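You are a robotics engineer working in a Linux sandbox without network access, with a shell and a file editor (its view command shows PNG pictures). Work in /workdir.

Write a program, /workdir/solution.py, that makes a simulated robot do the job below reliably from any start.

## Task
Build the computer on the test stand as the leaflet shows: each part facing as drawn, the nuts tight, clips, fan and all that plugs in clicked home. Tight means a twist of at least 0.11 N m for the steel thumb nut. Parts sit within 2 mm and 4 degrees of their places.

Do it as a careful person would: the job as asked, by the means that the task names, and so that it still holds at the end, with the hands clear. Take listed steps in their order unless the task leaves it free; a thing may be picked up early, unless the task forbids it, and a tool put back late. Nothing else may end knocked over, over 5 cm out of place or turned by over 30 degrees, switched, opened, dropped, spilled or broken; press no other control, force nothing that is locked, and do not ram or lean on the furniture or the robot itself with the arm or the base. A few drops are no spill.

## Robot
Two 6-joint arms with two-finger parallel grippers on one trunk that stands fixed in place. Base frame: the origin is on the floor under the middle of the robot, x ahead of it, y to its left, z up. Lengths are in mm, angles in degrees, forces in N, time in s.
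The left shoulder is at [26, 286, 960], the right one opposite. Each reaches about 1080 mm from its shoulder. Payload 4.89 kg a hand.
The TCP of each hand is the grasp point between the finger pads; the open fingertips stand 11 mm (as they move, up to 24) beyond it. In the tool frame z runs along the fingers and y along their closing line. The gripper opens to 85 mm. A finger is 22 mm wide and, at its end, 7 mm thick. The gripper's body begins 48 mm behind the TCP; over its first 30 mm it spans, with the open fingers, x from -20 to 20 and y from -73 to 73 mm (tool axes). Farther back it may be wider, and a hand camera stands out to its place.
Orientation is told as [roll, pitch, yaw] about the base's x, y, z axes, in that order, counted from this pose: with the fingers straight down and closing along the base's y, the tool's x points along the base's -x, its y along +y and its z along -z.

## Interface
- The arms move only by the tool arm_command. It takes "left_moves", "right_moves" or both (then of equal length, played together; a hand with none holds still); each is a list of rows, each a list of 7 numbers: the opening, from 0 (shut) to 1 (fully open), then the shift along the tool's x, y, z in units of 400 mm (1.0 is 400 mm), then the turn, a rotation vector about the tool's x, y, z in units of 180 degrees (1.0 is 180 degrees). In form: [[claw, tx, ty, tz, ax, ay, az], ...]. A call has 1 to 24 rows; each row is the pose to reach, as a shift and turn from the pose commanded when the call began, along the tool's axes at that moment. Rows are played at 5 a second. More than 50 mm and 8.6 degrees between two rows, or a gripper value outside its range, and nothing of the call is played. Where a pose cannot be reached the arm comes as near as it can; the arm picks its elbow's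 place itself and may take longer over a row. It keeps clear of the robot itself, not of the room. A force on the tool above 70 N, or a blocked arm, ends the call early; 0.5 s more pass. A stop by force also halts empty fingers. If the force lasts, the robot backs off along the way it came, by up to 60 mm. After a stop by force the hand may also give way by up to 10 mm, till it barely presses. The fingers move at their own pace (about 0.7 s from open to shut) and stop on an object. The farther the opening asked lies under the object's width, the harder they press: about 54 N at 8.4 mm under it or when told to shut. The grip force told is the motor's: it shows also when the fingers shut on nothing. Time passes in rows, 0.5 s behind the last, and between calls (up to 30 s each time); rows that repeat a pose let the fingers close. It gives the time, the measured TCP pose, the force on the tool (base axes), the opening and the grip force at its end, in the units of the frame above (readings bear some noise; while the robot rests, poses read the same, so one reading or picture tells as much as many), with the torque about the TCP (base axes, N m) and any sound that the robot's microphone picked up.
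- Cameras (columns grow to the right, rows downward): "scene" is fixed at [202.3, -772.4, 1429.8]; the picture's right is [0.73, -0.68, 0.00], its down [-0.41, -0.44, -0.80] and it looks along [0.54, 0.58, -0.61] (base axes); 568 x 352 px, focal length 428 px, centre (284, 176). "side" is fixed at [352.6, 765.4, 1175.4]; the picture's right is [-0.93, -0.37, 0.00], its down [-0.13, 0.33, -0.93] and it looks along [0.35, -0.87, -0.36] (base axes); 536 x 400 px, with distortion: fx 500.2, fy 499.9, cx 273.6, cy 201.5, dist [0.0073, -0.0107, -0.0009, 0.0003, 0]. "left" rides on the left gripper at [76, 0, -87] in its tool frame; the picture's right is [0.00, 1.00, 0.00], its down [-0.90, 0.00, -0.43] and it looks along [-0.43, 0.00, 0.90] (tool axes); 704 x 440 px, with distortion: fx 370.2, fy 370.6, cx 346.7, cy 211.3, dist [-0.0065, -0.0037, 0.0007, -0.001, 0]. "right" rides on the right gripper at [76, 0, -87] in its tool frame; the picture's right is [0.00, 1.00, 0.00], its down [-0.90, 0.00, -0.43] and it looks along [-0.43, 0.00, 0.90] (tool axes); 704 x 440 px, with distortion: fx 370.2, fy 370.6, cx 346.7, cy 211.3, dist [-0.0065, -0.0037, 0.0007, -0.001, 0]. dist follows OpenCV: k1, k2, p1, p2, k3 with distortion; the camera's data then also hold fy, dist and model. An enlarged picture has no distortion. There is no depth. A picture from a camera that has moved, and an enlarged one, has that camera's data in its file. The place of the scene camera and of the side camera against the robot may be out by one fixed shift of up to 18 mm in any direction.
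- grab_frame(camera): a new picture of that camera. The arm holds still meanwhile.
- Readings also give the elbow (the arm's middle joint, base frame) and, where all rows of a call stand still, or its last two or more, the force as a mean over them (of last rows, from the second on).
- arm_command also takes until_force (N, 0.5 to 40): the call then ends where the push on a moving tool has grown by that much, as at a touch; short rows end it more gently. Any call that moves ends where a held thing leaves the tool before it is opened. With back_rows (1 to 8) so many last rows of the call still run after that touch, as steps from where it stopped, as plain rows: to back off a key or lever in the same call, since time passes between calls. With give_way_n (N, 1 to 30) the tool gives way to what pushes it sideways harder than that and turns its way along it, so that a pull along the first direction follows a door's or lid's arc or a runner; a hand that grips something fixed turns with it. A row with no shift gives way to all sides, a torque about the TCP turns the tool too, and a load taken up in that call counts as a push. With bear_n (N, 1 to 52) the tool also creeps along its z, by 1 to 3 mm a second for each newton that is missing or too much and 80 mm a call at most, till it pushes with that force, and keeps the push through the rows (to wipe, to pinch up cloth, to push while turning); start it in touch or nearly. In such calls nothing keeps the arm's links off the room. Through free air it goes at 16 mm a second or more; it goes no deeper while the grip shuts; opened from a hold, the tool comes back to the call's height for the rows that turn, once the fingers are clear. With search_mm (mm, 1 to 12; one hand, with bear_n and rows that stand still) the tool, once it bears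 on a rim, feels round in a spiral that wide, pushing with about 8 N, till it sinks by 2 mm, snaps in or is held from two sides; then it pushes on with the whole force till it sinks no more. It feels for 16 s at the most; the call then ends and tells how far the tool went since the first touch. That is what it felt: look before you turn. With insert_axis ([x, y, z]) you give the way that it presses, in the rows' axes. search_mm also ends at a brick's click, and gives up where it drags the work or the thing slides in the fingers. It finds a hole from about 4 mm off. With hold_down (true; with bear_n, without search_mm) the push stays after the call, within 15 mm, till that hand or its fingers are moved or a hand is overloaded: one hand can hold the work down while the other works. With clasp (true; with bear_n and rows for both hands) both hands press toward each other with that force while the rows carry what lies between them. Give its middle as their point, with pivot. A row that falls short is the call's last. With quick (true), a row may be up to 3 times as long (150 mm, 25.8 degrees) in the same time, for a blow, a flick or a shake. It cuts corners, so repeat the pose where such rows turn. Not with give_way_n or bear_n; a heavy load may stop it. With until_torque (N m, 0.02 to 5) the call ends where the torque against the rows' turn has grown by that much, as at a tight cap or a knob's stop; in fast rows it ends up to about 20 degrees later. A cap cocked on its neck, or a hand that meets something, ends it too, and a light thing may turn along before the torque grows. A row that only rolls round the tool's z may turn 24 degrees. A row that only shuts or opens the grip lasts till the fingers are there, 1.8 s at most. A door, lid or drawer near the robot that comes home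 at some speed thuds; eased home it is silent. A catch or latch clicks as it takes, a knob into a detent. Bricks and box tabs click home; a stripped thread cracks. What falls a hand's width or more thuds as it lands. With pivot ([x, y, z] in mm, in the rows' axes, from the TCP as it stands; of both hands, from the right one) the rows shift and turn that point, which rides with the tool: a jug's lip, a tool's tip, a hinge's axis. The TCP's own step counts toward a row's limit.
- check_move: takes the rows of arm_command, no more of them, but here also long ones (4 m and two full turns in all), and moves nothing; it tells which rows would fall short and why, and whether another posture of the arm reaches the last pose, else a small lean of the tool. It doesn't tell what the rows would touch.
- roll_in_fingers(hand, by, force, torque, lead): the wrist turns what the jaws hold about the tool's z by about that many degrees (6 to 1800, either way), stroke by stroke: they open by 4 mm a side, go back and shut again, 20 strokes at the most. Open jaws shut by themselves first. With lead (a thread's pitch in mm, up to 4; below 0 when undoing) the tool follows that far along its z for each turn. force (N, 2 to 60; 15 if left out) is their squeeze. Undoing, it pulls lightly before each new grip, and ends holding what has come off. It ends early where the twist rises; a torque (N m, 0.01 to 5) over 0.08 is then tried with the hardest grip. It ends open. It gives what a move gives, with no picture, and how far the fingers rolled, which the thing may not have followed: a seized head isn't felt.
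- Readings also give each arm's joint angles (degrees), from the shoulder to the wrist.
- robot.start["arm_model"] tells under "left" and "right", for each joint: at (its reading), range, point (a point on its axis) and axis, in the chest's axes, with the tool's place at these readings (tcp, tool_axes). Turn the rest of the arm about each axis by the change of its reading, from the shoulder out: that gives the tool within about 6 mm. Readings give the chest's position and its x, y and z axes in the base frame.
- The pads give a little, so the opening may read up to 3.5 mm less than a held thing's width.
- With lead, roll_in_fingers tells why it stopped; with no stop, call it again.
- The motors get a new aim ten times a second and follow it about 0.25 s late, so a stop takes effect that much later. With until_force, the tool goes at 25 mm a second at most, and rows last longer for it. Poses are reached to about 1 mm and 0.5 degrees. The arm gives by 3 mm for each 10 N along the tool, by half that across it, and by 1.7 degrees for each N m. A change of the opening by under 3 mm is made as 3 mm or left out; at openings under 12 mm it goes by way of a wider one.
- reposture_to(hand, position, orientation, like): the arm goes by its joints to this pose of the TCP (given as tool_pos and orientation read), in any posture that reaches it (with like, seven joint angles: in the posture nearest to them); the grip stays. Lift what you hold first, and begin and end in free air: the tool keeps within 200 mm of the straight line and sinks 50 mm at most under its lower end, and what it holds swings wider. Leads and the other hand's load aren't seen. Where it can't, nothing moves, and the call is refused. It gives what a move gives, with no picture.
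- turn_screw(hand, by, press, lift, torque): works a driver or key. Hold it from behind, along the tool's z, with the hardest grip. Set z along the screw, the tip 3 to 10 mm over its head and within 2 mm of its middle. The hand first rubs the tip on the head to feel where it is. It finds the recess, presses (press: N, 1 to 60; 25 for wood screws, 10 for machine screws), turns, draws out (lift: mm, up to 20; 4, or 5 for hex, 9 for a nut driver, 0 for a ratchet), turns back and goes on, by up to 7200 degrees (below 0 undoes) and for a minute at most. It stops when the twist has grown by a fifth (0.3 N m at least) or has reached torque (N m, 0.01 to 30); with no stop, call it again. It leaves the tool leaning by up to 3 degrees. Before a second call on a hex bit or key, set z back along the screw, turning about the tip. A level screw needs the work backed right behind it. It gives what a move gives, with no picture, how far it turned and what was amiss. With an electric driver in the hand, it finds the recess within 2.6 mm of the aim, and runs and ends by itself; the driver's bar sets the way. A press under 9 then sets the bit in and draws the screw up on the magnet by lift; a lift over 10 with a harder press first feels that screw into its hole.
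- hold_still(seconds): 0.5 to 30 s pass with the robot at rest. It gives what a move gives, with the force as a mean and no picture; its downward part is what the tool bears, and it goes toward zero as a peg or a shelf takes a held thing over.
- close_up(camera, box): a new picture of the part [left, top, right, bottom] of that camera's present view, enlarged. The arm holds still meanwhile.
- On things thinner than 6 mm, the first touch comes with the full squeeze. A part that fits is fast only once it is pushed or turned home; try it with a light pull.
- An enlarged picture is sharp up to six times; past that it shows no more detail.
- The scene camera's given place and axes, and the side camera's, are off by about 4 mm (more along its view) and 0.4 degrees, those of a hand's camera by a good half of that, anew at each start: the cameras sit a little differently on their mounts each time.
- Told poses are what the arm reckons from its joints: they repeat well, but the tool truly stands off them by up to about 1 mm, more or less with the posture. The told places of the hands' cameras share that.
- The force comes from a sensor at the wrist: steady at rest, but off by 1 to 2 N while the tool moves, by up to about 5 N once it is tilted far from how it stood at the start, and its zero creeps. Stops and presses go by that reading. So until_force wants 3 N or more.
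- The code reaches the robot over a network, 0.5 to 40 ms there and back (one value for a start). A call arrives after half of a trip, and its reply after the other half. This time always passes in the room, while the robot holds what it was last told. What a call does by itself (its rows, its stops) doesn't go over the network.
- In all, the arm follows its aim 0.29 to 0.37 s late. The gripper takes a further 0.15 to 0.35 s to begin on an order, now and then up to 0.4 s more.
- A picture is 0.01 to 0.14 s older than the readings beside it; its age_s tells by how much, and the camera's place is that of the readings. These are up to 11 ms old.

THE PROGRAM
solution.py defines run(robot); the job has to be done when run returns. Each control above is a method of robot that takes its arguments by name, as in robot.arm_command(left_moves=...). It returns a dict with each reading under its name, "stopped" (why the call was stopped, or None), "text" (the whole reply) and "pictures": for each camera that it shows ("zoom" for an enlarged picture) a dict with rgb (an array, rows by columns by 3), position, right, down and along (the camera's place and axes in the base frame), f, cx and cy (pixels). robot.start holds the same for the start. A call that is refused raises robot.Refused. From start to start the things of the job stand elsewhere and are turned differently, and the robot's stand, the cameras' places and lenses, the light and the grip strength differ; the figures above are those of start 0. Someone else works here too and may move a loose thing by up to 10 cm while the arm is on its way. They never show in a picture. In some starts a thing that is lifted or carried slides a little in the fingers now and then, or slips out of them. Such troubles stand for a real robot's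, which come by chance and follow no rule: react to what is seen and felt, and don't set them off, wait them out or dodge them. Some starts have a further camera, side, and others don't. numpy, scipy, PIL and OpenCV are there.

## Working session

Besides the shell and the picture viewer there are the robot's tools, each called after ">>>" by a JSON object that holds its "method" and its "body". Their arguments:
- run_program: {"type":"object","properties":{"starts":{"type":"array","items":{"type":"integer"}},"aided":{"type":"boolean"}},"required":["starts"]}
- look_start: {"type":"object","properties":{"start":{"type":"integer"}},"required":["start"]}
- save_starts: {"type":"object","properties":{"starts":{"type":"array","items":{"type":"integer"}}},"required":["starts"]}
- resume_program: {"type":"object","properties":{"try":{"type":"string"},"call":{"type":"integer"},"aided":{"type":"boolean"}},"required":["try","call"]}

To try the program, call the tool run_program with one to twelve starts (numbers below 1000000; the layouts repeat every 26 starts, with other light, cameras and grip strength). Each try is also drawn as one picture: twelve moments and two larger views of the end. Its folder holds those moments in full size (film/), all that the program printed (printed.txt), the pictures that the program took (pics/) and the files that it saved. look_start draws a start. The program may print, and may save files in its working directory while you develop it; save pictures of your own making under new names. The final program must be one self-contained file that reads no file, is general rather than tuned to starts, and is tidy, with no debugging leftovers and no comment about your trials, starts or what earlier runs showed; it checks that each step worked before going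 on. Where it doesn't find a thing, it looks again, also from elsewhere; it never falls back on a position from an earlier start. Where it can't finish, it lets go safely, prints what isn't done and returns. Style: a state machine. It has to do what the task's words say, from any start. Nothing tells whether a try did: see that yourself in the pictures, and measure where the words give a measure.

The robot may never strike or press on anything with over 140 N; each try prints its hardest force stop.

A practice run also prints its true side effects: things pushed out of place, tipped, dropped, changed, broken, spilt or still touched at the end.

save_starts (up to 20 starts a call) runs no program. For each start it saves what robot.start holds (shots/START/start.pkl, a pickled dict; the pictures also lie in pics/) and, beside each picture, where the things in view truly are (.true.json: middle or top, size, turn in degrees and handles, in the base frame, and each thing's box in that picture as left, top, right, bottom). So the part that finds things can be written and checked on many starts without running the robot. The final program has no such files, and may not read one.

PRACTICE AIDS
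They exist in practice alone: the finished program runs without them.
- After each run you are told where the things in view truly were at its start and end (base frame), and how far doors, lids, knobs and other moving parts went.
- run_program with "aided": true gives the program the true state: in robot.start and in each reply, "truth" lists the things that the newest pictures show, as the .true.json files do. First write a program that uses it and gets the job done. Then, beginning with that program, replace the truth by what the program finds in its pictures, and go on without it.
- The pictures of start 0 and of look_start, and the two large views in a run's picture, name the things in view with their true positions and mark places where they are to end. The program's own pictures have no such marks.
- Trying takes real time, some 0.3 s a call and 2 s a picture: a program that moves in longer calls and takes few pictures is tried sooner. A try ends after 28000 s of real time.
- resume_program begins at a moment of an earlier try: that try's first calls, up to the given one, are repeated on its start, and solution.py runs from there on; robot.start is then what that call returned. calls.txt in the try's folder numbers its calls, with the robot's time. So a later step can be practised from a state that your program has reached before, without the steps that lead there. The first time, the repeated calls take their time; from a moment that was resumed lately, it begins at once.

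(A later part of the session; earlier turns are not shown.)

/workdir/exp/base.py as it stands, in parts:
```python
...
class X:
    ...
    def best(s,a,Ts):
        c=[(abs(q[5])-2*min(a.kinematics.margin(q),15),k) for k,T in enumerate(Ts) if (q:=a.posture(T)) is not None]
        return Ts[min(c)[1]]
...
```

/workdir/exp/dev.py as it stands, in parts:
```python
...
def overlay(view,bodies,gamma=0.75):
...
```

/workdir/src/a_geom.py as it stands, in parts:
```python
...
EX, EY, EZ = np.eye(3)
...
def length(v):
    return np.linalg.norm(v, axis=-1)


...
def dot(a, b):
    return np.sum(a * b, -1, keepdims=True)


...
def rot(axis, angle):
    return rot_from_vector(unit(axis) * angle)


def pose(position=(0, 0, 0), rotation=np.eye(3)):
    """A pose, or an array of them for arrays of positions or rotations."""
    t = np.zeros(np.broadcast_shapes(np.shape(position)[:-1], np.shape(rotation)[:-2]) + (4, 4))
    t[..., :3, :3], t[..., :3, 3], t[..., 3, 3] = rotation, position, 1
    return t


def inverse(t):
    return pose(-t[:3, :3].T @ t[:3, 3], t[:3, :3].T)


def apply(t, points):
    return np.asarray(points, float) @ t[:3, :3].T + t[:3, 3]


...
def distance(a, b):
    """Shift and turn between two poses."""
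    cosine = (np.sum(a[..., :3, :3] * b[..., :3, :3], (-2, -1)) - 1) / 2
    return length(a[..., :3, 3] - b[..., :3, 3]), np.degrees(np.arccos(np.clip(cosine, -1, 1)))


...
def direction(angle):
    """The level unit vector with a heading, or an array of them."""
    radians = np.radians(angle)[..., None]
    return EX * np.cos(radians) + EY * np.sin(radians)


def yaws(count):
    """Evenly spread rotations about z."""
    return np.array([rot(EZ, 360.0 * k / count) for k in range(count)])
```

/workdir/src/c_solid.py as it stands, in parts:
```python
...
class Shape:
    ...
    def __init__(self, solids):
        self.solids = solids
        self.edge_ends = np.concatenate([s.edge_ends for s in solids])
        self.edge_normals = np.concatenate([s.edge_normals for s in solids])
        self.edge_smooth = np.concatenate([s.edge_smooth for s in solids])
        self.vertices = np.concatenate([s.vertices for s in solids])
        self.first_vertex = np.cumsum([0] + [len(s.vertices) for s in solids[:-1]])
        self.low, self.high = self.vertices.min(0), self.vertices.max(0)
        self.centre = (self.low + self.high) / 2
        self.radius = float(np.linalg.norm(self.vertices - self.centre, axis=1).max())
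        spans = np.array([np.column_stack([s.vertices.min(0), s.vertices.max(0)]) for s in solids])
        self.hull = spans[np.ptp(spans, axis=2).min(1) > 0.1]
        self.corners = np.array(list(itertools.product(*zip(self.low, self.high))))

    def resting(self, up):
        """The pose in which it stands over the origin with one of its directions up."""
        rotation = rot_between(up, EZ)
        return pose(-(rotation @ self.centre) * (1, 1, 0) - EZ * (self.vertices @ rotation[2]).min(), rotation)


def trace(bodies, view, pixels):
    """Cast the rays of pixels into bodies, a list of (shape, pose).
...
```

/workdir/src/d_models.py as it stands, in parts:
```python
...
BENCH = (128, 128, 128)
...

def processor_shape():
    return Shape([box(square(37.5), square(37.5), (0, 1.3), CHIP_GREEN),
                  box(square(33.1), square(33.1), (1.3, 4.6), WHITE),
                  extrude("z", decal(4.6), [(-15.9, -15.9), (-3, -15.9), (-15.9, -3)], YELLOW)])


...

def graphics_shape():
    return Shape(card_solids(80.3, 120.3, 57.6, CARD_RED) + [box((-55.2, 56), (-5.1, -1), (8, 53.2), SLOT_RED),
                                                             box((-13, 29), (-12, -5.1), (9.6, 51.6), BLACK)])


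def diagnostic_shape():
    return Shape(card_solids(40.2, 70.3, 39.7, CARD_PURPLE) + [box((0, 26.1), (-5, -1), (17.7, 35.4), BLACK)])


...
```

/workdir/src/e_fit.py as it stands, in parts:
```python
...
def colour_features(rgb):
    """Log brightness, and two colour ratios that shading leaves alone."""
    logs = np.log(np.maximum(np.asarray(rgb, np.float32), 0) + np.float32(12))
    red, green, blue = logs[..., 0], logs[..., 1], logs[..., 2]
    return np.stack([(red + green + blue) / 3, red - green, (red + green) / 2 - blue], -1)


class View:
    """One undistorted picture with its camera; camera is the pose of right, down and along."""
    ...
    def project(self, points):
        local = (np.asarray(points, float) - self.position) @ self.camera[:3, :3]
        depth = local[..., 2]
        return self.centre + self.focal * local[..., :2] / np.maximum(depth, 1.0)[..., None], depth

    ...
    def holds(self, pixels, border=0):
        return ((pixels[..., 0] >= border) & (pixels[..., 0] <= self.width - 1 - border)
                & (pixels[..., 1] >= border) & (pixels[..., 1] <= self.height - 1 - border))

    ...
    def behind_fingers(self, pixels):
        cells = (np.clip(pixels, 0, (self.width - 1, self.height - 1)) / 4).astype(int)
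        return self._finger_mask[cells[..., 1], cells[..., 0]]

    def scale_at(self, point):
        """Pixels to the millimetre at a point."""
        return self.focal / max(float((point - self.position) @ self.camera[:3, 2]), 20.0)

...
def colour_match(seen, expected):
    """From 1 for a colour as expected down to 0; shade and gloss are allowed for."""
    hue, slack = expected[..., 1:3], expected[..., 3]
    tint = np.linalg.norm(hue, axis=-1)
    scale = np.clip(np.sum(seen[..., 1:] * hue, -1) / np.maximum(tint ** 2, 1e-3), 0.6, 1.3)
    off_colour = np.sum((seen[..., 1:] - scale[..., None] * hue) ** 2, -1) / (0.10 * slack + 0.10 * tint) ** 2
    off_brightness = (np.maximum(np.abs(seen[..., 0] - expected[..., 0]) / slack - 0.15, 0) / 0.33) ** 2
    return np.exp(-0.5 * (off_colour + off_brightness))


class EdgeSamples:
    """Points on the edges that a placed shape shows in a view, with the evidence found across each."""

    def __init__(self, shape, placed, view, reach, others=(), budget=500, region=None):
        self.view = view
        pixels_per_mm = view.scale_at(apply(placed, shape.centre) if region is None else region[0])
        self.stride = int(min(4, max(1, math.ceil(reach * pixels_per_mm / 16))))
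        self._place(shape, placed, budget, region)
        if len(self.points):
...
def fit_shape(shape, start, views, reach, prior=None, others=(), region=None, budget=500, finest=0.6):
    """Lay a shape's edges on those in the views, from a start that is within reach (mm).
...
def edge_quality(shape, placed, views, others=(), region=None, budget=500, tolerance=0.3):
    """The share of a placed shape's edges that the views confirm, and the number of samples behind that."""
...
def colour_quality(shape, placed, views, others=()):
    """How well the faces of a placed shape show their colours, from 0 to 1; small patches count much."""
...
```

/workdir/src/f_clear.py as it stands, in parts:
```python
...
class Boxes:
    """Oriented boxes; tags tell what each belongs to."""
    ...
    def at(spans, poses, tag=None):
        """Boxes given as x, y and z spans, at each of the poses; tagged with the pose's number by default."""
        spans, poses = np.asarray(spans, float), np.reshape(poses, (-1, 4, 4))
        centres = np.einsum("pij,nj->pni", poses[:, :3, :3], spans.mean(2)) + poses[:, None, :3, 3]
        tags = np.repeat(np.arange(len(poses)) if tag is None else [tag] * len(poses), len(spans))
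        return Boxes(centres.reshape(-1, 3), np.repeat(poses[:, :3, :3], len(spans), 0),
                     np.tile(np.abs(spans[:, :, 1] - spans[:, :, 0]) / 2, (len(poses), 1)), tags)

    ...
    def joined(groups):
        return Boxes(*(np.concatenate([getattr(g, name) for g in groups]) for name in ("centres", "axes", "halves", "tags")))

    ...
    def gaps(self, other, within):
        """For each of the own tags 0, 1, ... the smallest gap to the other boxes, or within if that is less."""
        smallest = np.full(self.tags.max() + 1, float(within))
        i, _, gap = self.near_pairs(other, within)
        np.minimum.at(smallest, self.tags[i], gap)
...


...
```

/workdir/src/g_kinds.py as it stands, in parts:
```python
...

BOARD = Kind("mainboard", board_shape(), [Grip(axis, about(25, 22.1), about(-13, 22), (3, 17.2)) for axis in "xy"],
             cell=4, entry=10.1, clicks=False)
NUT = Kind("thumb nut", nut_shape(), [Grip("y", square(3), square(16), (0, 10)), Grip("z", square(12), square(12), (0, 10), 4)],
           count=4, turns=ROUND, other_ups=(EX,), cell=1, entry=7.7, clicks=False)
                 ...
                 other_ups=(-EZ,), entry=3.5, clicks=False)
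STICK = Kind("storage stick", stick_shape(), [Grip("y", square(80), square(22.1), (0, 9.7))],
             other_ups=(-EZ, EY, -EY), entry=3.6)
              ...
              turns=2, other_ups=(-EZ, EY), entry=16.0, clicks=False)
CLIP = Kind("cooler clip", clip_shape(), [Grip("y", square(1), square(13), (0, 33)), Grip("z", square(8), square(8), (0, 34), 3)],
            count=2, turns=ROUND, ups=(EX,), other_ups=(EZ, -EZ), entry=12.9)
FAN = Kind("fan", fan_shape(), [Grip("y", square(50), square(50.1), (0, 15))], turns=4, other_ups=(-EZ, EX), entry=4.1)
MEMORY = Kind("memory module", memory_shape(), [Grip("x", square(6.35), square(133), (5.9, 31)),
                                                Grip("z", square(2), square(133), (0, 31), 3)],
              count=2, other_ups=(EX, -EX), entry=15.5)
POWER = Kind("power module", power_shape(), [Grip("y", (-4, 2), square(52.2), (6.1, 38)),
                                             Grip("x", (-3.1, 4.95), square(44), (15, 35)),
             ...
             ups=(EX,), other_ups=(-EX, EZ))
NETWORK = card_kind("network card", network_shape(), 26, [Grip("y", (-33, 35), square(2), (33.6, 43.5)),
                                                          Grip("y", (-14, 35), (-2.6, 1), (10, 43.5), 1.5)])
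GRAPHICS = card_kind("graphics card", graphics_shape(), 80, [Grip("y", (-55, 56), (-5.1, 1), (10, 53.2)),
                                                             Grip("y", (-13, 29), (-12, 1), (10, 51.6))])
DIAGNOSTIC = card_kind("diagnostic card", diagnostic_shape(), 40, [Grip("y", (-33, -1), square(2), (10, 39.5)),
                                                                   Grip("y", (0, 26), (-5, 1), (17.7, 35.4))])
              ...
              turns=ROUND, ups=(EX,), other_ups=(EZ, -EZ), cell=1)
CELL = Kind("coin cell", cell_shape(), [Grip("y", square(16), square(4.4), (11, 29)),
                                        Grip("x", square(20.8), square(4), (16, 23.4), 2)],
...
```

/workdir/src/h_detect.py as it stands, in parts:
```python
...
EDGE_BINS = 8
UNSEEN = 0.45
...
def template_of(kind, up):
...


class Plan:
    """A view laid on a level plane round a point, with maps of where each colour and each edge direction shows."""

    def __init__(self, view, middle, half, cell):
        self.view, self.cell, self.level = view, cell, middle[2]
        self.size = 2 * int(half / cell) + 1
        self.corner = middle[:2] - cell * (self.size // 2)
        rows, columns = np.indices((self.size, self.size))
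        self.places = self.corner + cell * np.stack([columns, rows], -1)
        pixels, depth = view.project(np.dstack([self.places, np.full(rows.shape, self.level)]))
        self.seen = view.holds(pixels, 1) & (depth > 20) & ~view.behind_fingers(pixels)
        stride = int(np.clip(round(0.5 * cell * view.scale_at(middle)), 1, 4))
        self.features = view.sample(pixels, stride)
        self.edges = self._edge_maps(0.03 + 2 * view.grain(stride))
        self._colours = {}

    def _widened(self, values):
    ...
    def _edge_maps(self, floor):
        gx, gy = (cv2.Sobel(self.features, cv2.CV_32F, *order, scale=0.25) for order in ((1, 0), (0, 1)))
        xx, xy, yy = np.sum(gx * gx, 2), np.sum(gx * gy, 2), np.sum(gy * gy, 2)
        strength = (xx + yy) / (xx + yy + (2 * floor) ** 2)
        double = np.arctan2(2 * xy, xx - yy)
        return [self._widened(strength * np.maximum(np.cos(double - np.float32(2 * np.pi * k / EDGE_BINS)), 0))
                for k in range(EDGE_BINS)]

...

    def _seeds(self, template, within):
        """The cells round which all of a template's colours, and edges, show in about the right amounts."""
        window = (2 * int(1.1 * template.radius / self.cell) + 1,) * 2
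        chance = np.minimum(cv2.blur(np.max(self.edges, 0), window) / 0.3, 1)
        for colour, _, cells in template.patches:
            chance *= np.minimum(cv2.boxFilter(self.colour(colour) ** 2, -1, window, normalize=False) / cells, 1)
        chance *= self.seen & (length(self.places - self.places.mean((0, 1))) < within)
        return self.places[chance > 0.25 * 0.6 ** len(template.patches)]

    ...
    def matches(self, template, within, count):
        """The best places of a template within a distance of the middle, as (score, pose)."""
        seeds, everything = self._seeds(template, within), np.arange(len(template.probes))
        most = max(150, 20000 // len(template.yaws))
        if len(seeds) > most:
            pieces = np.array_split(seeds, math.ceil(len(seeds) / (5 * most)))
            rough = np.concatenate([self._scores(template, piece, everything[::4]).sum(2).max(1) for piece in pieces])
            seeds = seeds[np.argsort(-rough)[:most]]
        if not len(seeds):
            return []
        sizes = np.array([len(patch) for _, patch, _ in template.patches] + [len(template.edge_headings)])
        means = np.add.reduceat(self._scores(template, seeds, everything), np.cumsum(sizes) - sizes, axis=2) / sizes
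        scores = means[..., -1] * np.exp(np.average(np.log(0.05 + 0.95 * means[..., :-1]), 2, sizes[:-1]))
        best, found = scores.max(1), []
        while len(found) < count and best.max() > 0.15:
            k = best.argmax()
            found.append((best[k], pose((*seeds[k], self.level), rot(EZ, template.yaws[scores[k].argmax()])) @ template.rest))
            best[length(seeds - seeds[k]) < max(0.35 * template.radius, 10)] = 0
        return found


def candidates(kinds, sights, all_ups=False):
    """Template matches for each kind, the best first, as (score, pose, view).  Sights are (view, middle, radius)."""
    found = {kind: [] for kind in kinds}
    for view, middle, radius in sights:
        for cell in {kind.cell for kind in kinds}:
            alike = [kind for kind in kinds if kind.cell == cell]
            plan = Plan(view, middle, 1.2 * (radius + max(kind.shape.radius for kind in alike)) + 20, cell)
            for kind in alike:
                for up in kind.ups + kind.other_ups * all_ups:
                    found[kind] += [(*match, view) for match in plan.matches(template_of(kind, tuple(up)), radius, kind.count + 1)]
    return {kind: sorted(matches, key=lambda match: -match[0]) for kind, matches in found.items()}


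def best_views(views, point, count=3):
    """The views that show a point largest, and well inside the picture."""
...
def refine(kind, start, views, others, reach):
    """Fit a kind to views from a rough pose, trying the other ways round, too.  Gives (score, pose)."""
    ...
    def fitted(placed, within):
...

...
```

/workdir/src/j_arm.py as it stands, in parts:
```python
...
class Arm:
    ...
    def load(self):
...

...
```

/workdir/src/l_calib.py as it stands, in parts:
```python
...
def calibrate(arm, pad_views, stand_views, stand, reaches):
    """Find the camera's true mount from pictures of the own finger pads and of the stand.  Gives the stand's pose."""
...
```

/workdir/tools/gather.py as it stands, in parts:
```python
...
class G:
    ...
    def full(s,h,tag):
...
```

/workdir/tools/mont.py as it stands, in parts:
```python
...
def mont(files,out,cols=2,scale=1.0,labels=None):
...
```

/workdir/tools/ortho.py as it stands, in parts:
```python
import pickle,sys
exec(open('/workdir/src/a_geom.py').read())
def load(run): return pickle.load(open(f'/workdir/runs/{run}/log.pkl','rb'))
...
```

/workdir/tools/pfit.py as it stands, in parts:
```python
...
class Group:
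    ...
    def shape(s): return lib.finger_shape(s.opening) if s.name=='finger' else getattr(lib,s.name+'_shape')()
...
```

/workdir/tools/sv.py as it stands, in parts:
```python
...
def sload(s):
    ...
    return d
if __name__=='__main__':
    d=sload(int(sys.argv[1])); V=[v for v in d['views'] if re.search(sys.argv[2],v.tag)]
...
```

```bash
cd /workdir && cat > src/i_scene.py <<'EOF'


# ----------------------------------------------------------------------------
# The scene: what is where.
# ----------------------------------------------------------------------------

# Boxes in the stand's frame: the benches, the wall, the leaflet, and the neighbours' work on either side.
KEEP_OUT = [((-2000, 2000), (-262, 600), (-740, 0)), ((-2000, 2000), (322, 600), (0, 1200)),
            ((-245, 225), (122, 330), (0, 50)), ((-245, 225), (150, 330), (50, 130)), ((-245, 225), (195, 330), (130, 280)),
            ((-1200, -535), (-230, 330), (0, 55)), ((-1200, -600), (120, 330), (0, 280)),
            ((-1250, -690), (-190, 330), (0, 420)), ((575, 1200), (-330, 100), (0, 45))]
BENCH_AREA = ((-530, 580), (-275, 300))
SURE, POSSIBLE = 0.42, 0.2


class Thing:
    """A thing that was found; seat is its place in the board's frame once it is fitted."""

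    def __init__(self, kind, placed, score=1.0):
        self.kind, self.pose, self.score = kind, placed, score
        self.seat = None

    @property
    def centre(self):
        return apply(self.pose, self.kind.shape.centre)

    @property
    def body(self):
        return self.kind.shape, self.pose

    @property
    def loose(self):
        return bool(self.kind.grips) and self.seat is None

    def boxes(self, tag=0):
        return Boxes.at(self.kind.shape.hull, self.pose, tag)


class Scene:
    """All that stands on the bench.  What a hand holds is not among the things."""

    def __init__(self, stand):
        self.stand = Thing(STAND, stand)
        self.things = [self.stand]
        self.in_hand = None

    @property
    def level(self):
        return self.stand.pose[2, 3]

    def local(self, points):
        return apply(inverse(self.stand.pose), points)

    def of_kind(self, kind):
        return [thing for thing in self.things if thing.kind is kind]

    def missing(self, kind):
        return kind.count - len(self.of_kind(kind)) - (self.in_hand is not None and self.in_hand.kind is kind)

    def near(self, point, gap, but=None):
        """The things that may come within a gap of a point."""
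        return [thing for thing in self.things
                if thing is not but and length(thing.centre - point) < gap + thing.kind.shape.radius]

    def obstacles(self, but=()):
        """Boxes tagged with their thing's index; the fixed surroundings bear -1."""
        return Boxes.joined([Boxes.at(KEEP_OUT, self.stand.pose, -1)]
                            + [thing.boxes(k) for k, thing in enumerate(self.things) if thing not in but])

    def occluders(self, kind, placed, but=None):
        return [thing.body for thing in self.near(apply(placed, kind.shape.centre), kind.shape.radius + 15, but)]

    def plausible(self, kind, placed, but=None):
        """Whether a pose is on the bench and sunk neither into it nor into another thing."""
        x, y, _ = self.local(apply(placed, kind.shape.centre))
        lowest = apply(placed, kind.shape.vertices)[:, 2].min() - self.level
        if not (BENCH_AREA[0][0] < x < BENCH_AREA[0][1] and BENCH_AREA[1][0] < y < BENCH_AREA[1][1] and -5 < lowest < 85):
            return False
        core = kind.shape.hull[np.ptp(kind.shape.hull, axis=2).prod(1).argmax()]
        core = core.mean(1, keepdims=True) + (core - core.mean(1, keepdims=True)) * 0.3
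        return Boxes.at([core], placed).gaps(self.obstacles([but]), 1)[0] > -1

    def discover(self, sights, kinds, all_ups=False):
        """Look in the sights for the things of these kinds that are not known yet."""
        kinds = [kind for kind in kinds if self.missing(kind) > 0]
        views = [view for view, _, _ in sights]
        for kind, matches in candidates(kinds, sights, all_ups).items():
            found, tried = [], []
            for _, start, view in matches:
                centre = apply(start, kind.shape.centre)
                apart = max(0.3 * kind.shape.radius, 9)
                if any(length((centre - thing.centre)[:2]) < apart for thing in self.of_kind(kind) + [f for f in found if f.score > SURE]):
                    continue
                if any(shift < 4 and turn < 15 for shift, turn in (distance(start, other) for other in tried)):
                    continue
                tried.append(start)
                chosen = [view] + best_views([v for v in views if v is not view], centre, 2 + 2 * (kind.cell > 2))
                score, placed = refine(kind, start, chosen, self.occluders(kind, start), 2.5 * kind.cell + 2)
                if score > POSSIBLE and self.plausible(kind, placed):
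                    found.append(Thing(kind, placed, score))
                if sum(thing.score > SURE for thing in found) >= self.missing(kind) or len(tried) >= 2 * self.missing(kind) + 4:
                    break
            for thing in sorted(found, key=lambda thing: -thing.score):
                if self.missing(kind) > 0 and self.plausible(kind, thing.pose):
                    self.things.append(thing)


def bench_gain(views, stand):
    """The gains that make the commonest colour round the stand the bench's grey."""
    places = [(x, y, 0) for x in range(-400, 400, 12) for y in range(-240, 110, 12) if x < -135 or y < -125]
    colours = []
    for view in views:
        pixels, _ = view.project(apply(stand, places))
        pixels = pixels[view.holds(pixels) & ~view.behind_fingers(pixels)].astype(int)
        colours.append(cv2.blur(view.rgb, (5, 5))[pixels[:, 1], pixels[:, 0]])
    colours = np.concatenate(colours).astype(float)
    colours = colours[::1 + len(colours) // 800]
    features = colour_features(colours) * (0.4, 1, 1)
    alike = length(features[:, None] - features) < 0.05
    greyish = length(features[:, 1:]) < 0.3
    return np.float32(BENCH / np.median(colours[alike[(alike.sum(1) * greyish).argmax()]], axis=0))
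EOF
cat > tools/t_det.py <<'EOF'
from sv import *
import os
class A: pass
NAMES={'mainboard':'mainboard','thumb nut':'nut','processor':'processor','storage stick':'stick','cooler':'finned','cooler clip':'clip','fan':'fan','memory module':'memory','power module':'power','network card':'network','graphics card':'graphics','diagnostic card':'diagnostic','beeper':'beeper','coin cell':'cell'}
def prep(s):
    d=sload(s); f=f'/workdir/v/cal{s}.pkl'
    C=pickle.load(open(f,'rb')) if os.path.exists(f) else {}
    for h in('left','right'):
        V=[v for v in d['views'] if v.hand==h]
        if h not in C:
            a=A(); a.told_mount=a.mount=V[0].told
            pads=[v for v in V if v.tag.startswith('pads')]; cal=[v for v in V if v.tag.startswith('cal')]
            g=bench_gain(cal or [v for v in V if v.tag.startswith('s')],d['B']); B=d['B']
            for v in V: v.gain=g
            if cal: B=calibrate(a,pads,cal,fit_shape(STAND.shape,B,cal,30,finest=4).pose,(8,5,3,2,1.2,0.8))
            C[h]=(g,a.mount,B if cal else None)
        for v in V: v.gain=C[h][0]; v.camera=v.tool@C[h][1]
    pickle.dump(C,open(f,'wb'))
    d['stand']=C['right'][2] if s!=9 else C['left'][2]; d['C']=C
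    Wd=d['B']@inverse(pose([865,-120,740],rot(EZ,-90)))
    d['sights']=[(v,apply(Wd,[*map(float,v.tag[1:].split('_')[:2]),746]),125) for v in d['views'] if v.tag.startswith('s')]
    return d
def draw(d,scene,res=1.0):
    S=d['stand']; xs=np.arange(-560,600,res); ys=np.arange(310,-280,-res)
    P=apply(S,np.stack([np.repeat(xs[None],len(ys),0),np.repeat(ys[:,None],len(xs),1),np.full((len(ys),len(xs)),8.)],-1))
    out=np.zeros(P.shape,np.uint8); best=np.full(P.shape[:2],1e9)
    for v,m,_ in d['sights']:
        px,dep=v.project(P); sc=length(P-m); ok=v.holds(px,2)&~v.behind_fingers(px)&(dep>0)&(sc<best)
        im=cv2.remap(overlay(v,[t.body for t in scene.things if length(t.centre-m)<200+t.kind.shape.radius],1,1),px.astype(np.float32),None,cv2.INTER_LINEAR); out[ok]=im[ok]; best[ok]=sc[ok]
    for t in scene.things:
        x,y,z=scene.local(t.centre); cv2.putText(out,f'{t.kind.name[:4]}{t.score:.2f}',(int((x+560)/res),int((310-y)/res)-10),0,.4,(0,255,255))
    return out
if __name__=='__main__':
  ims=[]
  for s in map(int,sys.argv[2:]):
    d=prep(s); t=time.process_time(); sc=Scene(d['stand'])
    sc.discover(d['sights'],PARTS[:1]+FIXTURES+PARTS[1:]); t1=time.process_time()-t
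    m1=[k.name for k in PARTS if sc.missing(k)]
    sc.discover(d['sights'],PARTS,True); t2=time.process_time()-t
    errs=[]
    for tr in d['truth']:
        ks=[k for k in PARTS if NAMES[k.name] in tr['name']]
        if not ks: continue
        e=min([length(t.centre-tr['centre']) for t in sc.of_kind(ks[0])] or [999])
        if e>3: errs.append((ks[0].name,round(float(e)),tr['centre']))
    print(s,f'{t1:.1f} {t2:.1f}','miss1',m1,'miss',[k.name for k in PARTS+FIXTURES if sc.missing(k)],'low',[(t.kind.name,round(t.score,2)) for t in sc.things if t.score<0.42],'err',errs,flush=True)
    pickle.dump((d['stand'],[(t.kind.name,t.pose,t.score) for t in sc.things[1:]]),open(f'/workdir/v/scene{s}.pkl','wb'))
    if sys.argv[1]=='d': ims.append(draw(d,sc))
  if ims: mont(ims,W+'v/a.png',1,1,sys.argv[2:])
EOF
cd tools && export OMP_NUM_THREADS=1 OPENBLAS_NUM_THREADS=1 && python t_det.py d 0 1
```

```text
0 21.8 25.2 miss1 ['coin cell'] miss ['coin cell'] low [('board rest', 0.35), ('memory module', 0.28), ('memory module', 0.25), ('power module', 0.42), ('processor', 0.26), ('thumb nut', 0.39)] err [('thumb nut', 43, [627.0, -105.0, 745.0]), ('storage stick', 3, [693.0, -298.0, 745.0])]
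1 21.9 25.0 miss1 ['coin cell'] miss ['coin cell'] low [('mainboard', 0.41), ('graphics card', 0.39), ('memory module', 0.28), ('memory module', 0.23), ('processor', 0.31), ('thumb nut', 0.31), ('thumb nut', 0.24), ('thumb nut', 0.22)] err [('thumb nut', 91, [744.0, 115.0, 757.0]), ('thumb nut', 165, [880.0, -108.0, 751.0]), ('graphics card', 6, [725.0, -271.0, 757.0])]
```

View /workdir/v/a.png

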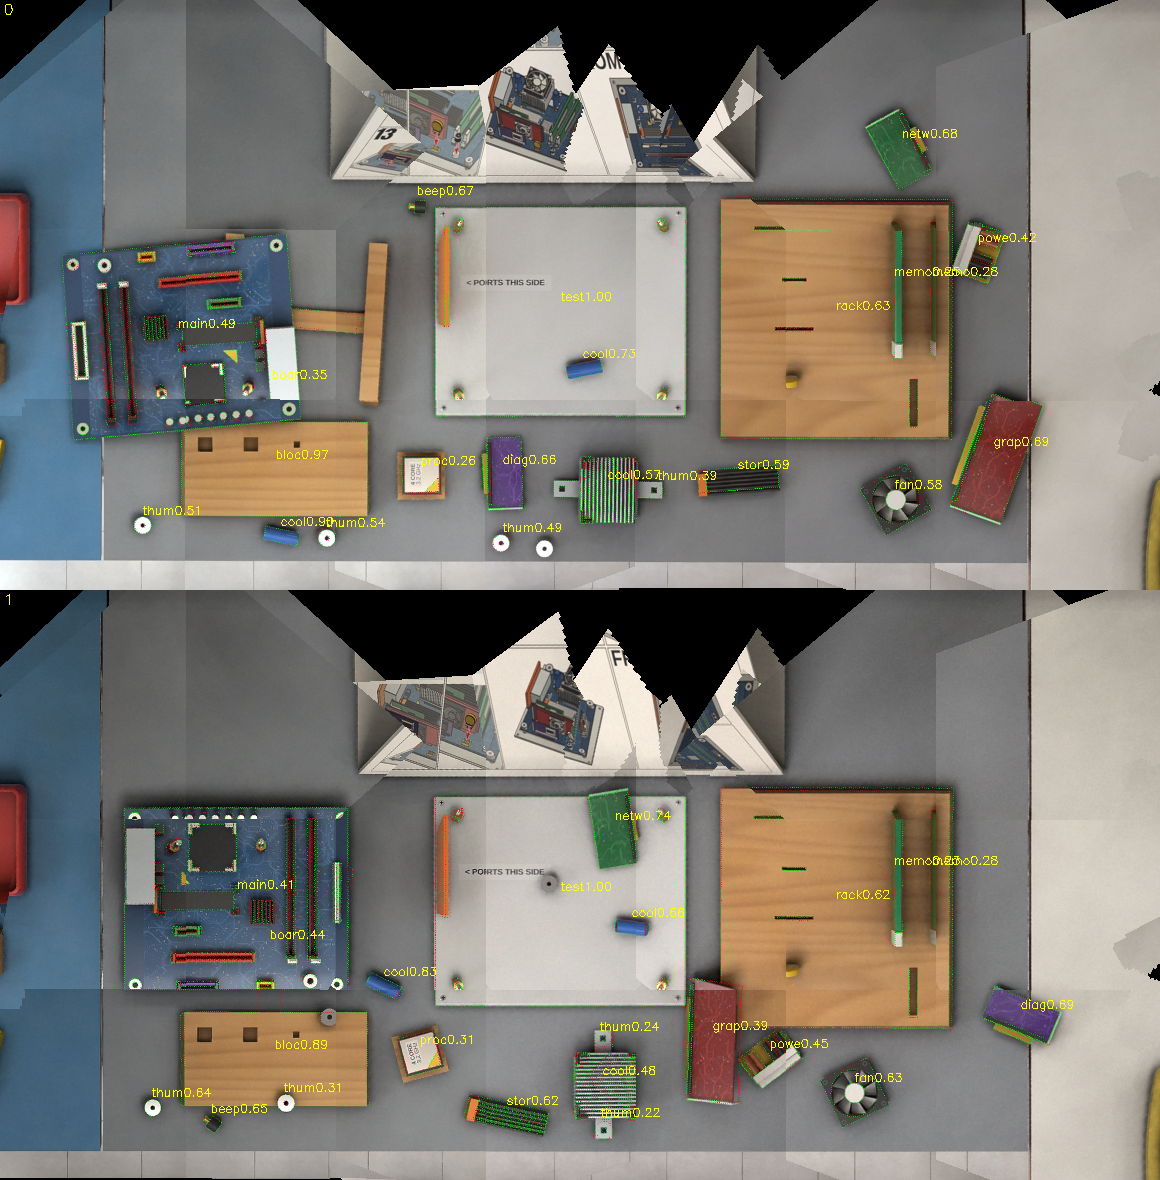

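```bash
cd /workdir/tools && export OMP_NUM_THREADS=1 OPENBLAS_NUM_THREADS=1 && python -m cProfile -s tottime t_det.py n 0 | head -30
```

```text
0 23.2 26.9 miss1 ['coin cell'] miss ['coin cell'] low [('board rest', 0.35), ('memory module', 0.28), ('memory module', 0.25), ('power module', 0.42), ('processor', 0.26), ('thumb nut', 0.39)] err [('thumb nut', 43, [627.0, -105.0, 745.0]), ('storage stick', 3, [693.0, -298.0, 745.0])]
         3743151 function calls (3725967 primitive calls) in 27.620 seconds

   Ordered by: internal time

   ncalls  tottime  percall  cumtime  percall filename:lineno(function)
   145901    7.802    0.000    7.802    0.000 {method 'reduce' of 'numpy.ufunc' objects}
     2685    4.322    0.002    9.375    0.003 h_detect.py:87(_scores)
     9465    4.158    0.000    4.158    0.000 {method 'take' of 'numpy.ndarray' objects}
     8704    1.663    0.000    3.467    0.000 e_fit.py:84(colour_match)
     2522    1.535    0.001    2.640    0.001 c_solid:94(trace)
    34429    0.472    0.000    0.472    0.000 {built-in method numpy.array}
    37074    0.393    0.000    0.393    0.000 {method 'reduceat' of 'numpy.ufunc' objects}
    19826    0.390    0.000    0.400    0.000 e_fit.py:27(project)
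      414    0.344    0.001    4.390    0.011 h_detect.py:78(_seeds)
     2934    0.298    0.000    0.298    0.000 {blur}
     6136    0.269    0.000    0.269    0.000 {built-in method numpy._core._multiarray_umath.c_einsum}
     3337    0.258    0.000    0.346    0.000 e_fit.py:7(colour_features)
      167    0.254    0.002    0.725    0.004 e_fit.py:62(features)
     1863    0.233    0.000    2.045    0.001 e_fit.py:153(_measure)
      414    0.218    0.001   18.864    0.046 h_detect.py:103(matches)
      167    0.214    0.001    0.214    0.001 {GaussianBlur}
       36    0.193    0.005    0.193    0.005 {imdecode}
     6229    0.178    0.000    0.178    0.000 {remap}
    20805    0.175    0.000    0.838    0.000 _linalg.py:2623(norm)
     1918    0.163    0.000    0.530    0.000 e_fit.py:108(_place)
      991    0.149    0.000    0.149    0.000 {method 'argsort' of 'numpy.ndarray' objects}
     1918    0.138    0.000    2.166    0.001 e_fit.py:134(_keep_visible)
    32726    0.138    0.000    0.146    0.000 a_geom:60(apply)
     1260    0.130    0.000    0.438    0.000 h_detect.py:60(_widened)
```

```bash
cd /workdir && python - <<'EOF'
p='src/e_fit.py'; s=open(p).read()
i=s.index('    hue, slack = expected[..., 1:3]'); j=s.index('class EdgeSamples')
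s=s[:i]+'''    brightness, warm, yellow, slack = (expected[..., k] for k in range(4))
    tint = np.hypot(warm, yellow)
    scale = np.clip((seen[..., 1] * warm + seen[..., 2] * yellow) / np.maximum(tint ** 2, 1e-3), 0.6, 1.3)
    off_colour = ((seen[..., 1] - scale * warm) ** 2 + (seen[..., 2] - scale * yellow) ** 2) / (0.1 * (slack + tint)) ** 2
    off_brightness = (np.maximum(np.abs(seen[..., 0] - brightness) / slack - 0.15, 0) / 0.33) ** 2
    return np.exp(-0.5 * np.minimum(off_colour + off_brightness, 30))


'''+s[j:]
open(p,'w').write(s)
p='src/a_geom.py'; s=open(p).read()
s=s.replace('return np.linalg.norm(v, axis=-1)','return np.sqrt(np.einsum("...k,...k", v, v))').replace('return np.sum(a * b, -1, keepdims=True)','return np.einsum("...k,...k", a, b)[..., None]')
open(p,'w').write(s)
p='src/h_detect.py'; s=open(p).read()
s=s.replace('xx, xy, yy = np.sum(gx * gx, 2), np.sum(gx * gy, 2), np.sum(gy * gy, 2)','xx, xy, yy = dot(gx, gx)[..., 0], dot(gx, gy)[..., 0], dot(gy, gy)[..., 0]')
i=s.index('    def _seeds'); j=s.index('        best, found = scores.max(1)')
s=s[:i]+'''    def _seeds(self, template):
        """The cells round which all of a template's colours, and edges, show in about the right amounts."""
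        window = (2 * int(template.radius / self.cell) + 1,) * 2
        amounts = [cv2.boxFilter(np.maximum(self.colour(colour) - UNSEEN, 0), -1, window, normalize=False) / (0.55 * cells)
                   for colour, _, cells in template.patches]
        shares = np.minimum(amounts + [cv2.blur(self.any_edge, window) / 0.25], 1)
        return self.places[(shares.prod(0) > 0.25) & self.wanted]

    def _values(self, template, seeds, probes, every=1):
        """For some of the probes, each yaw (or every second) and each seed, the value of the probe's map."""
        eye, angles = self.view.position, template.yaws[::every]
        points = template.probes[probes]
        grow = ((eye[2] - self.level) / (eye[2] - self.level - points[:, 2]))[:, None, None]
        starts = np.rint((eye[:2] + (seeds - eye[:2]) * grow - self.corner) / self.cell)
        offsets = points[:, None, :1] * direction(angles) + points[:, None, 1:2] * direction(angles + 90)
        patch_layers = np.repeat(EDGE_BINS + np.arange(len(template.patches)), template.sizes[:-1])
        bins = np.rint((template.edge_headings[:, None] + angles) * EDGE_BINS / 180) % EDGE_BINS
        layers = np.vstack([np.tile(patch_layers[:, None], len(angles)), bins])[probes]
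        steps = np.rint(offsets * grow / self.cell) @ (1, self.size, 0) + layers * self.size ** 2
        maps = np.array(self.edges + [self.colour(colour) for colour, _, _ in template.patches])
        return maps.take(steps.astype(np.intp)[:, :, None] + (starts @ (1, self.size)).astype(np.intp)[:, None], mode="clip")

    def matches(self, template, count):
        """The best places of a template, as (score, pose)."""
        seeds, probes = self._seeds(template), np.arange(len(template.probes))
        most = max(80, 6000 // len(template.yaws))
        if len(seeds) > most:
            pieces = np.array_split(seeds, math.ceil(len(seeds) / (4 * most)))
            rough = np.concatenate([self._values(template, piece, probes[::3], 2).sum(0).max(0) for piece in pieces])
            seeds = seeds[np.argsort(-rough)[:most]]
        if not len(seeds):
            return []
        means = np.array([part.mean(0) for part in np.split(self._values(template, seeds, probes), np.cumsum(template.sizes)[:-1])])
        scores = (means[-1] * np.exp(np.average(np.log(0.05 + 0.95 * means[:-1]), 0, template.sizes[:-1]))).T
'''+s[j:]
s=s.replace('''        self.radius = float(''','''        self.sizes = np.array([len(patch) for _, patch, _ in self.patches] + [len(chosen)])
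        self.radius = float(''')
s=s.replace('''    def __init__(self, view, middle, half, cell):
        self.view, self.cell, self.level = view, cell, middle[2]
        self.size = 2 * int(half / cell) + 1
''','''    def __init__(self, view, middle, radius, rim, cell):
        self.view, self.cell, self.level = view, cell, middle[2]
        self.size = 2 * int((1.1 * (radius + rim) + 10) / cell) + 1
''')
s=s.replace('''        self._colours = {}
''','''        self.any_edge = functools.reduce(np.maximum, self.edges) * self.seen
        self.wanted = self.seen & (length(self.places - middle[:2]) < radius)
        self._colours = {}
''')
s=s.replace("plan = Plan(view, middle, 1.2 * (radius + max(kind.shape.radius for kind in alike)) + 20, cell)","plan = Plan(view, middle, radius, max(kind.shape.radius for kind in alike), cell)")
s=s.replace("plan.matches(template_of(kind, tuple(up)), radius, kind.count + 1)","plan.matches(template_of(kind, tuple(up)), 2 * kind.count)")
open(p,'w').write(s)

p='src/c_solid.py'; s=open(p).read()
s=s.replace('''        self.corners = np.array''','''        self.inside = np.concatenate([0.75 * s.vertices + 0.25 * s.vertices.mean(0) for s in solids])
        self.corners = np.array''')
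s=s.replace('''    def resting(self, up):''','''    def holds(self, points, rim=0.0):
        """Which of the points, given in its own frame, lie in its boxes or within a rim of them."""
        return np.all((points[:, None] > self.hull[:, :, 0] - rim) & (points[:, None] < self.hull[:, :, 1] + rim), axis=2).any(1)

    def resting(self, up):''')
open(p,'w').write(s)
p='src/i_scene.py'; s=open(p).read()
i=s.index('        core = kind.shape.hull'); j=s.index('    def discover')
s=s[:i]+'''        points = apply(placed, kind.shape.inside[::1 + len(kind.shape.inside) // 150])
        rivals = [thing for thing in self.near(points.mean(0), kind.shape.radius, but) if thing.kind not in FIXTURES + [PEDESTAL]]
        return all(thing.kind.shape.holds(apply(inverse(thing.pose), points)).mean() < 0.15 for thing in rivals)

    def covered(self, point, view):
        """Whether a view shows a known part at a point."""
        parts = [thing.body for thing in self.near(point, 10) if thing.kind.grips]
        return trace(parts, view, view.project(point)[0][None])[1][0] >= 0

'''+s[j:]
s=s.replace('''            for _, start, view in matches:
''','''            matches.sort(key=lambda match: -match[0] * (0.6 if self.covered(match[1][:3, 3], match[2]) else 1))
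            for _, start, view in matches:
''')
open(p,'w').write(s)
EOF
cat > tools/t_dbg.py <<'EOF'
from t_det import *
s=int(sys.argv[1]); d=prep(s); B,T=pickle.load(open(f'/workdir/v/scene{s}.pkl','rb')); K={k.name:k for k in PARTS+FIXTURES}
views=[v for v,_,_ in d['sights']]; ims=[]
for name in sys.argv[2].split(','):
    kind=globals()[name]; sc=Scene(B); sc.things+=[Thing(K[n],p,q) for n,p,q in T if n!=kind.name]
    M=candidates([kind],d['sights'],len(sys.argv)>4)[kind]
    for q,start,view in M[:int(sys.argv[3])]:
        c=apply(start,kind.shape.centre); ch=[view]+best_views([v for v in views if v is not view],c,2); O=sc.occluders(kind,start)
        r,p=refine(kind,start,ch,O,2.5*kind.cell+2)
        print(name,round(q,2),np.round(c),'->',np.round(apply(p,kind.shape.centre),1),np.round(p[2,:3],2),round(r,2),'e',[round(edge_quality(kind.shape,p,[v],O,tolerance=.5)[0],2) for v in ch],'c',[round(colour_quality(kind.shape,p,[v],O),2) for v in ch],sc.plausible(kind,p))
        for v in ch:
            z=200/(2.4*kind.shape.radius*v.scale_at(c)); px=v.project(c)[0]; w=View(cv2.warpAffine(v.rgb,np.float32([[z,0,100-z*px[0]],[0,z,100-z*px[1]]]),(200,200),flags=cv2.INTER_CUBIC),v.focal*z,100+z*(v.centre-px),v.camera,v.gain)
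            ims.append(overlay(w,[(kind.shape,p)],1,1))
mont(ims,W+'v/a.png',9,1,[str(k//3) for k in range(len(ims))])
EOF
cd tools && export OMP_NUM_THREADS=1 OPENBLAS_NUM_THREADS=1 && python t_det.py n 0 1 && python t_dbg.py 0 CELL,MEMORY,PROCESSOR,NUT 3
```

```text
0 6.3 7.8 miss1 ['processor', 'coin cell'] miss ['coin cell'] low [('board rest', 0.37), ('memory module', 0.29), ('memory module', 0.25), ('power module', 0.42), ('processor', 0.38)] err [('processor', 577, [699.0, 20.0, 756.0]), ('storage stick', 3, [693.0, -298.0, 745.0])]
1 6.5 7.8 miss1 ['processor', 'coin cell'] miss ['processor', 'coin cell'] low [('mainboard', 0.41), ('board rest', 0.27), ('graphics card', 0.39), ('memory module', 0.28), ('memory module', 0.23), ('thumb nut', 0.31), ('thumb nut', 0.24)] err [('processor', 999, [711.0, 21.0, 756.0]), ('thumb nut', 91, [744.0, 115.0, 757.0]), ('graphics card', 6, [725.0, -271.0, 757.0])]
CELL 0.58 [708. -37. 761.] -> [707.8 -39.6 765.5] [0.13 0.25 0.96] 0.14 e [0.5, 0.14, 0.4] c [0.5, 0.26, 0.36] True
CELL 0.56 [694. -37. 761.] -> [697.3 -39.8 767. ] [0.15 0.26 0.95] 0.11 e [0.49, 0.12, 0.24] c [0.49, 0.27, 0.25] True
CELL 0.31 [696. 262. 761.] -> [695.2 260.  765.4] [0.09 0.19 0.98] 0.07 e [0.37, 0.11, 0.11] c [0.5, 0.24, 0.26] True
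MEMORY 0.96 [ 892. -492.  762.] -> [ 889.5 -491.   763.3] [-0.01 -0.01  1.  ] 0.29 e [0.53, 0.54, 0.39] c [0.58, 0.61, 0.5] True
MEMORY 0.96 [ 892. -492.  762.] -> [ 889.5 -491.   763.3] [-0.01 -0.01  1.  ] 0.29 e [0.54, 0.53, 0.39] c [0.61, 0.58, 0.5] True
MEMORY 0.96 [ 890. -454.  762.] -> [ 889.3 -453.1  762.5] [0.01 0.   1.  ] 0.25 e [0.43, 0.58, 0.38] c [0.73, 0.41, 0.63] True
PROCESSOR 0.2 [700.   4. 748.] -> [699.4   5.1 756.5] [0.   0.01 1.  ] 0.05 e [0.23, 0.04, 0.16] c [0.37, 0.31, 0.36] True
PROCESSOR 0.2 [694.  -6. 748.] -> [692.6  -8.6 755.4] [-0.17  0.1   0.98] 0.03 e [0.05, 0.05, 0.11] c [0.33, 0.42, 0.47] True
PROCESSOR 0.16 [1056. -452.  748.] -> [1050.  -451.3  745.2] [-0.16 -0.12  0.98] 0.02 e [0.07, 0.09, 0.06] c [0.25, 0.19, 0.19] True
NUT 0.9 [651. 295. 751.] -> [649.4 297.7 745.8] [-0.02 -0.   -1.  ] 0.51 e [0.9, 0.57, 0.67] c [0.89, 0.51, 0.7] True
NUT 0.87 [638. 113. 751.] -> [637.2 114.2 745.7] [-0.04  0.04 -1.  ] 0.54 e [0.91, 0.57, 0.73] c [0.89, 0.55, 0.82] True
NUT 0.85 [634. -60. 751.] -> [632.7 -62.2 745.6] [-0.02 -0.01  1.  ] 0.49 e [0.78, 0.4, 0.79] c [0.8, 0.45, 0.89] True
```

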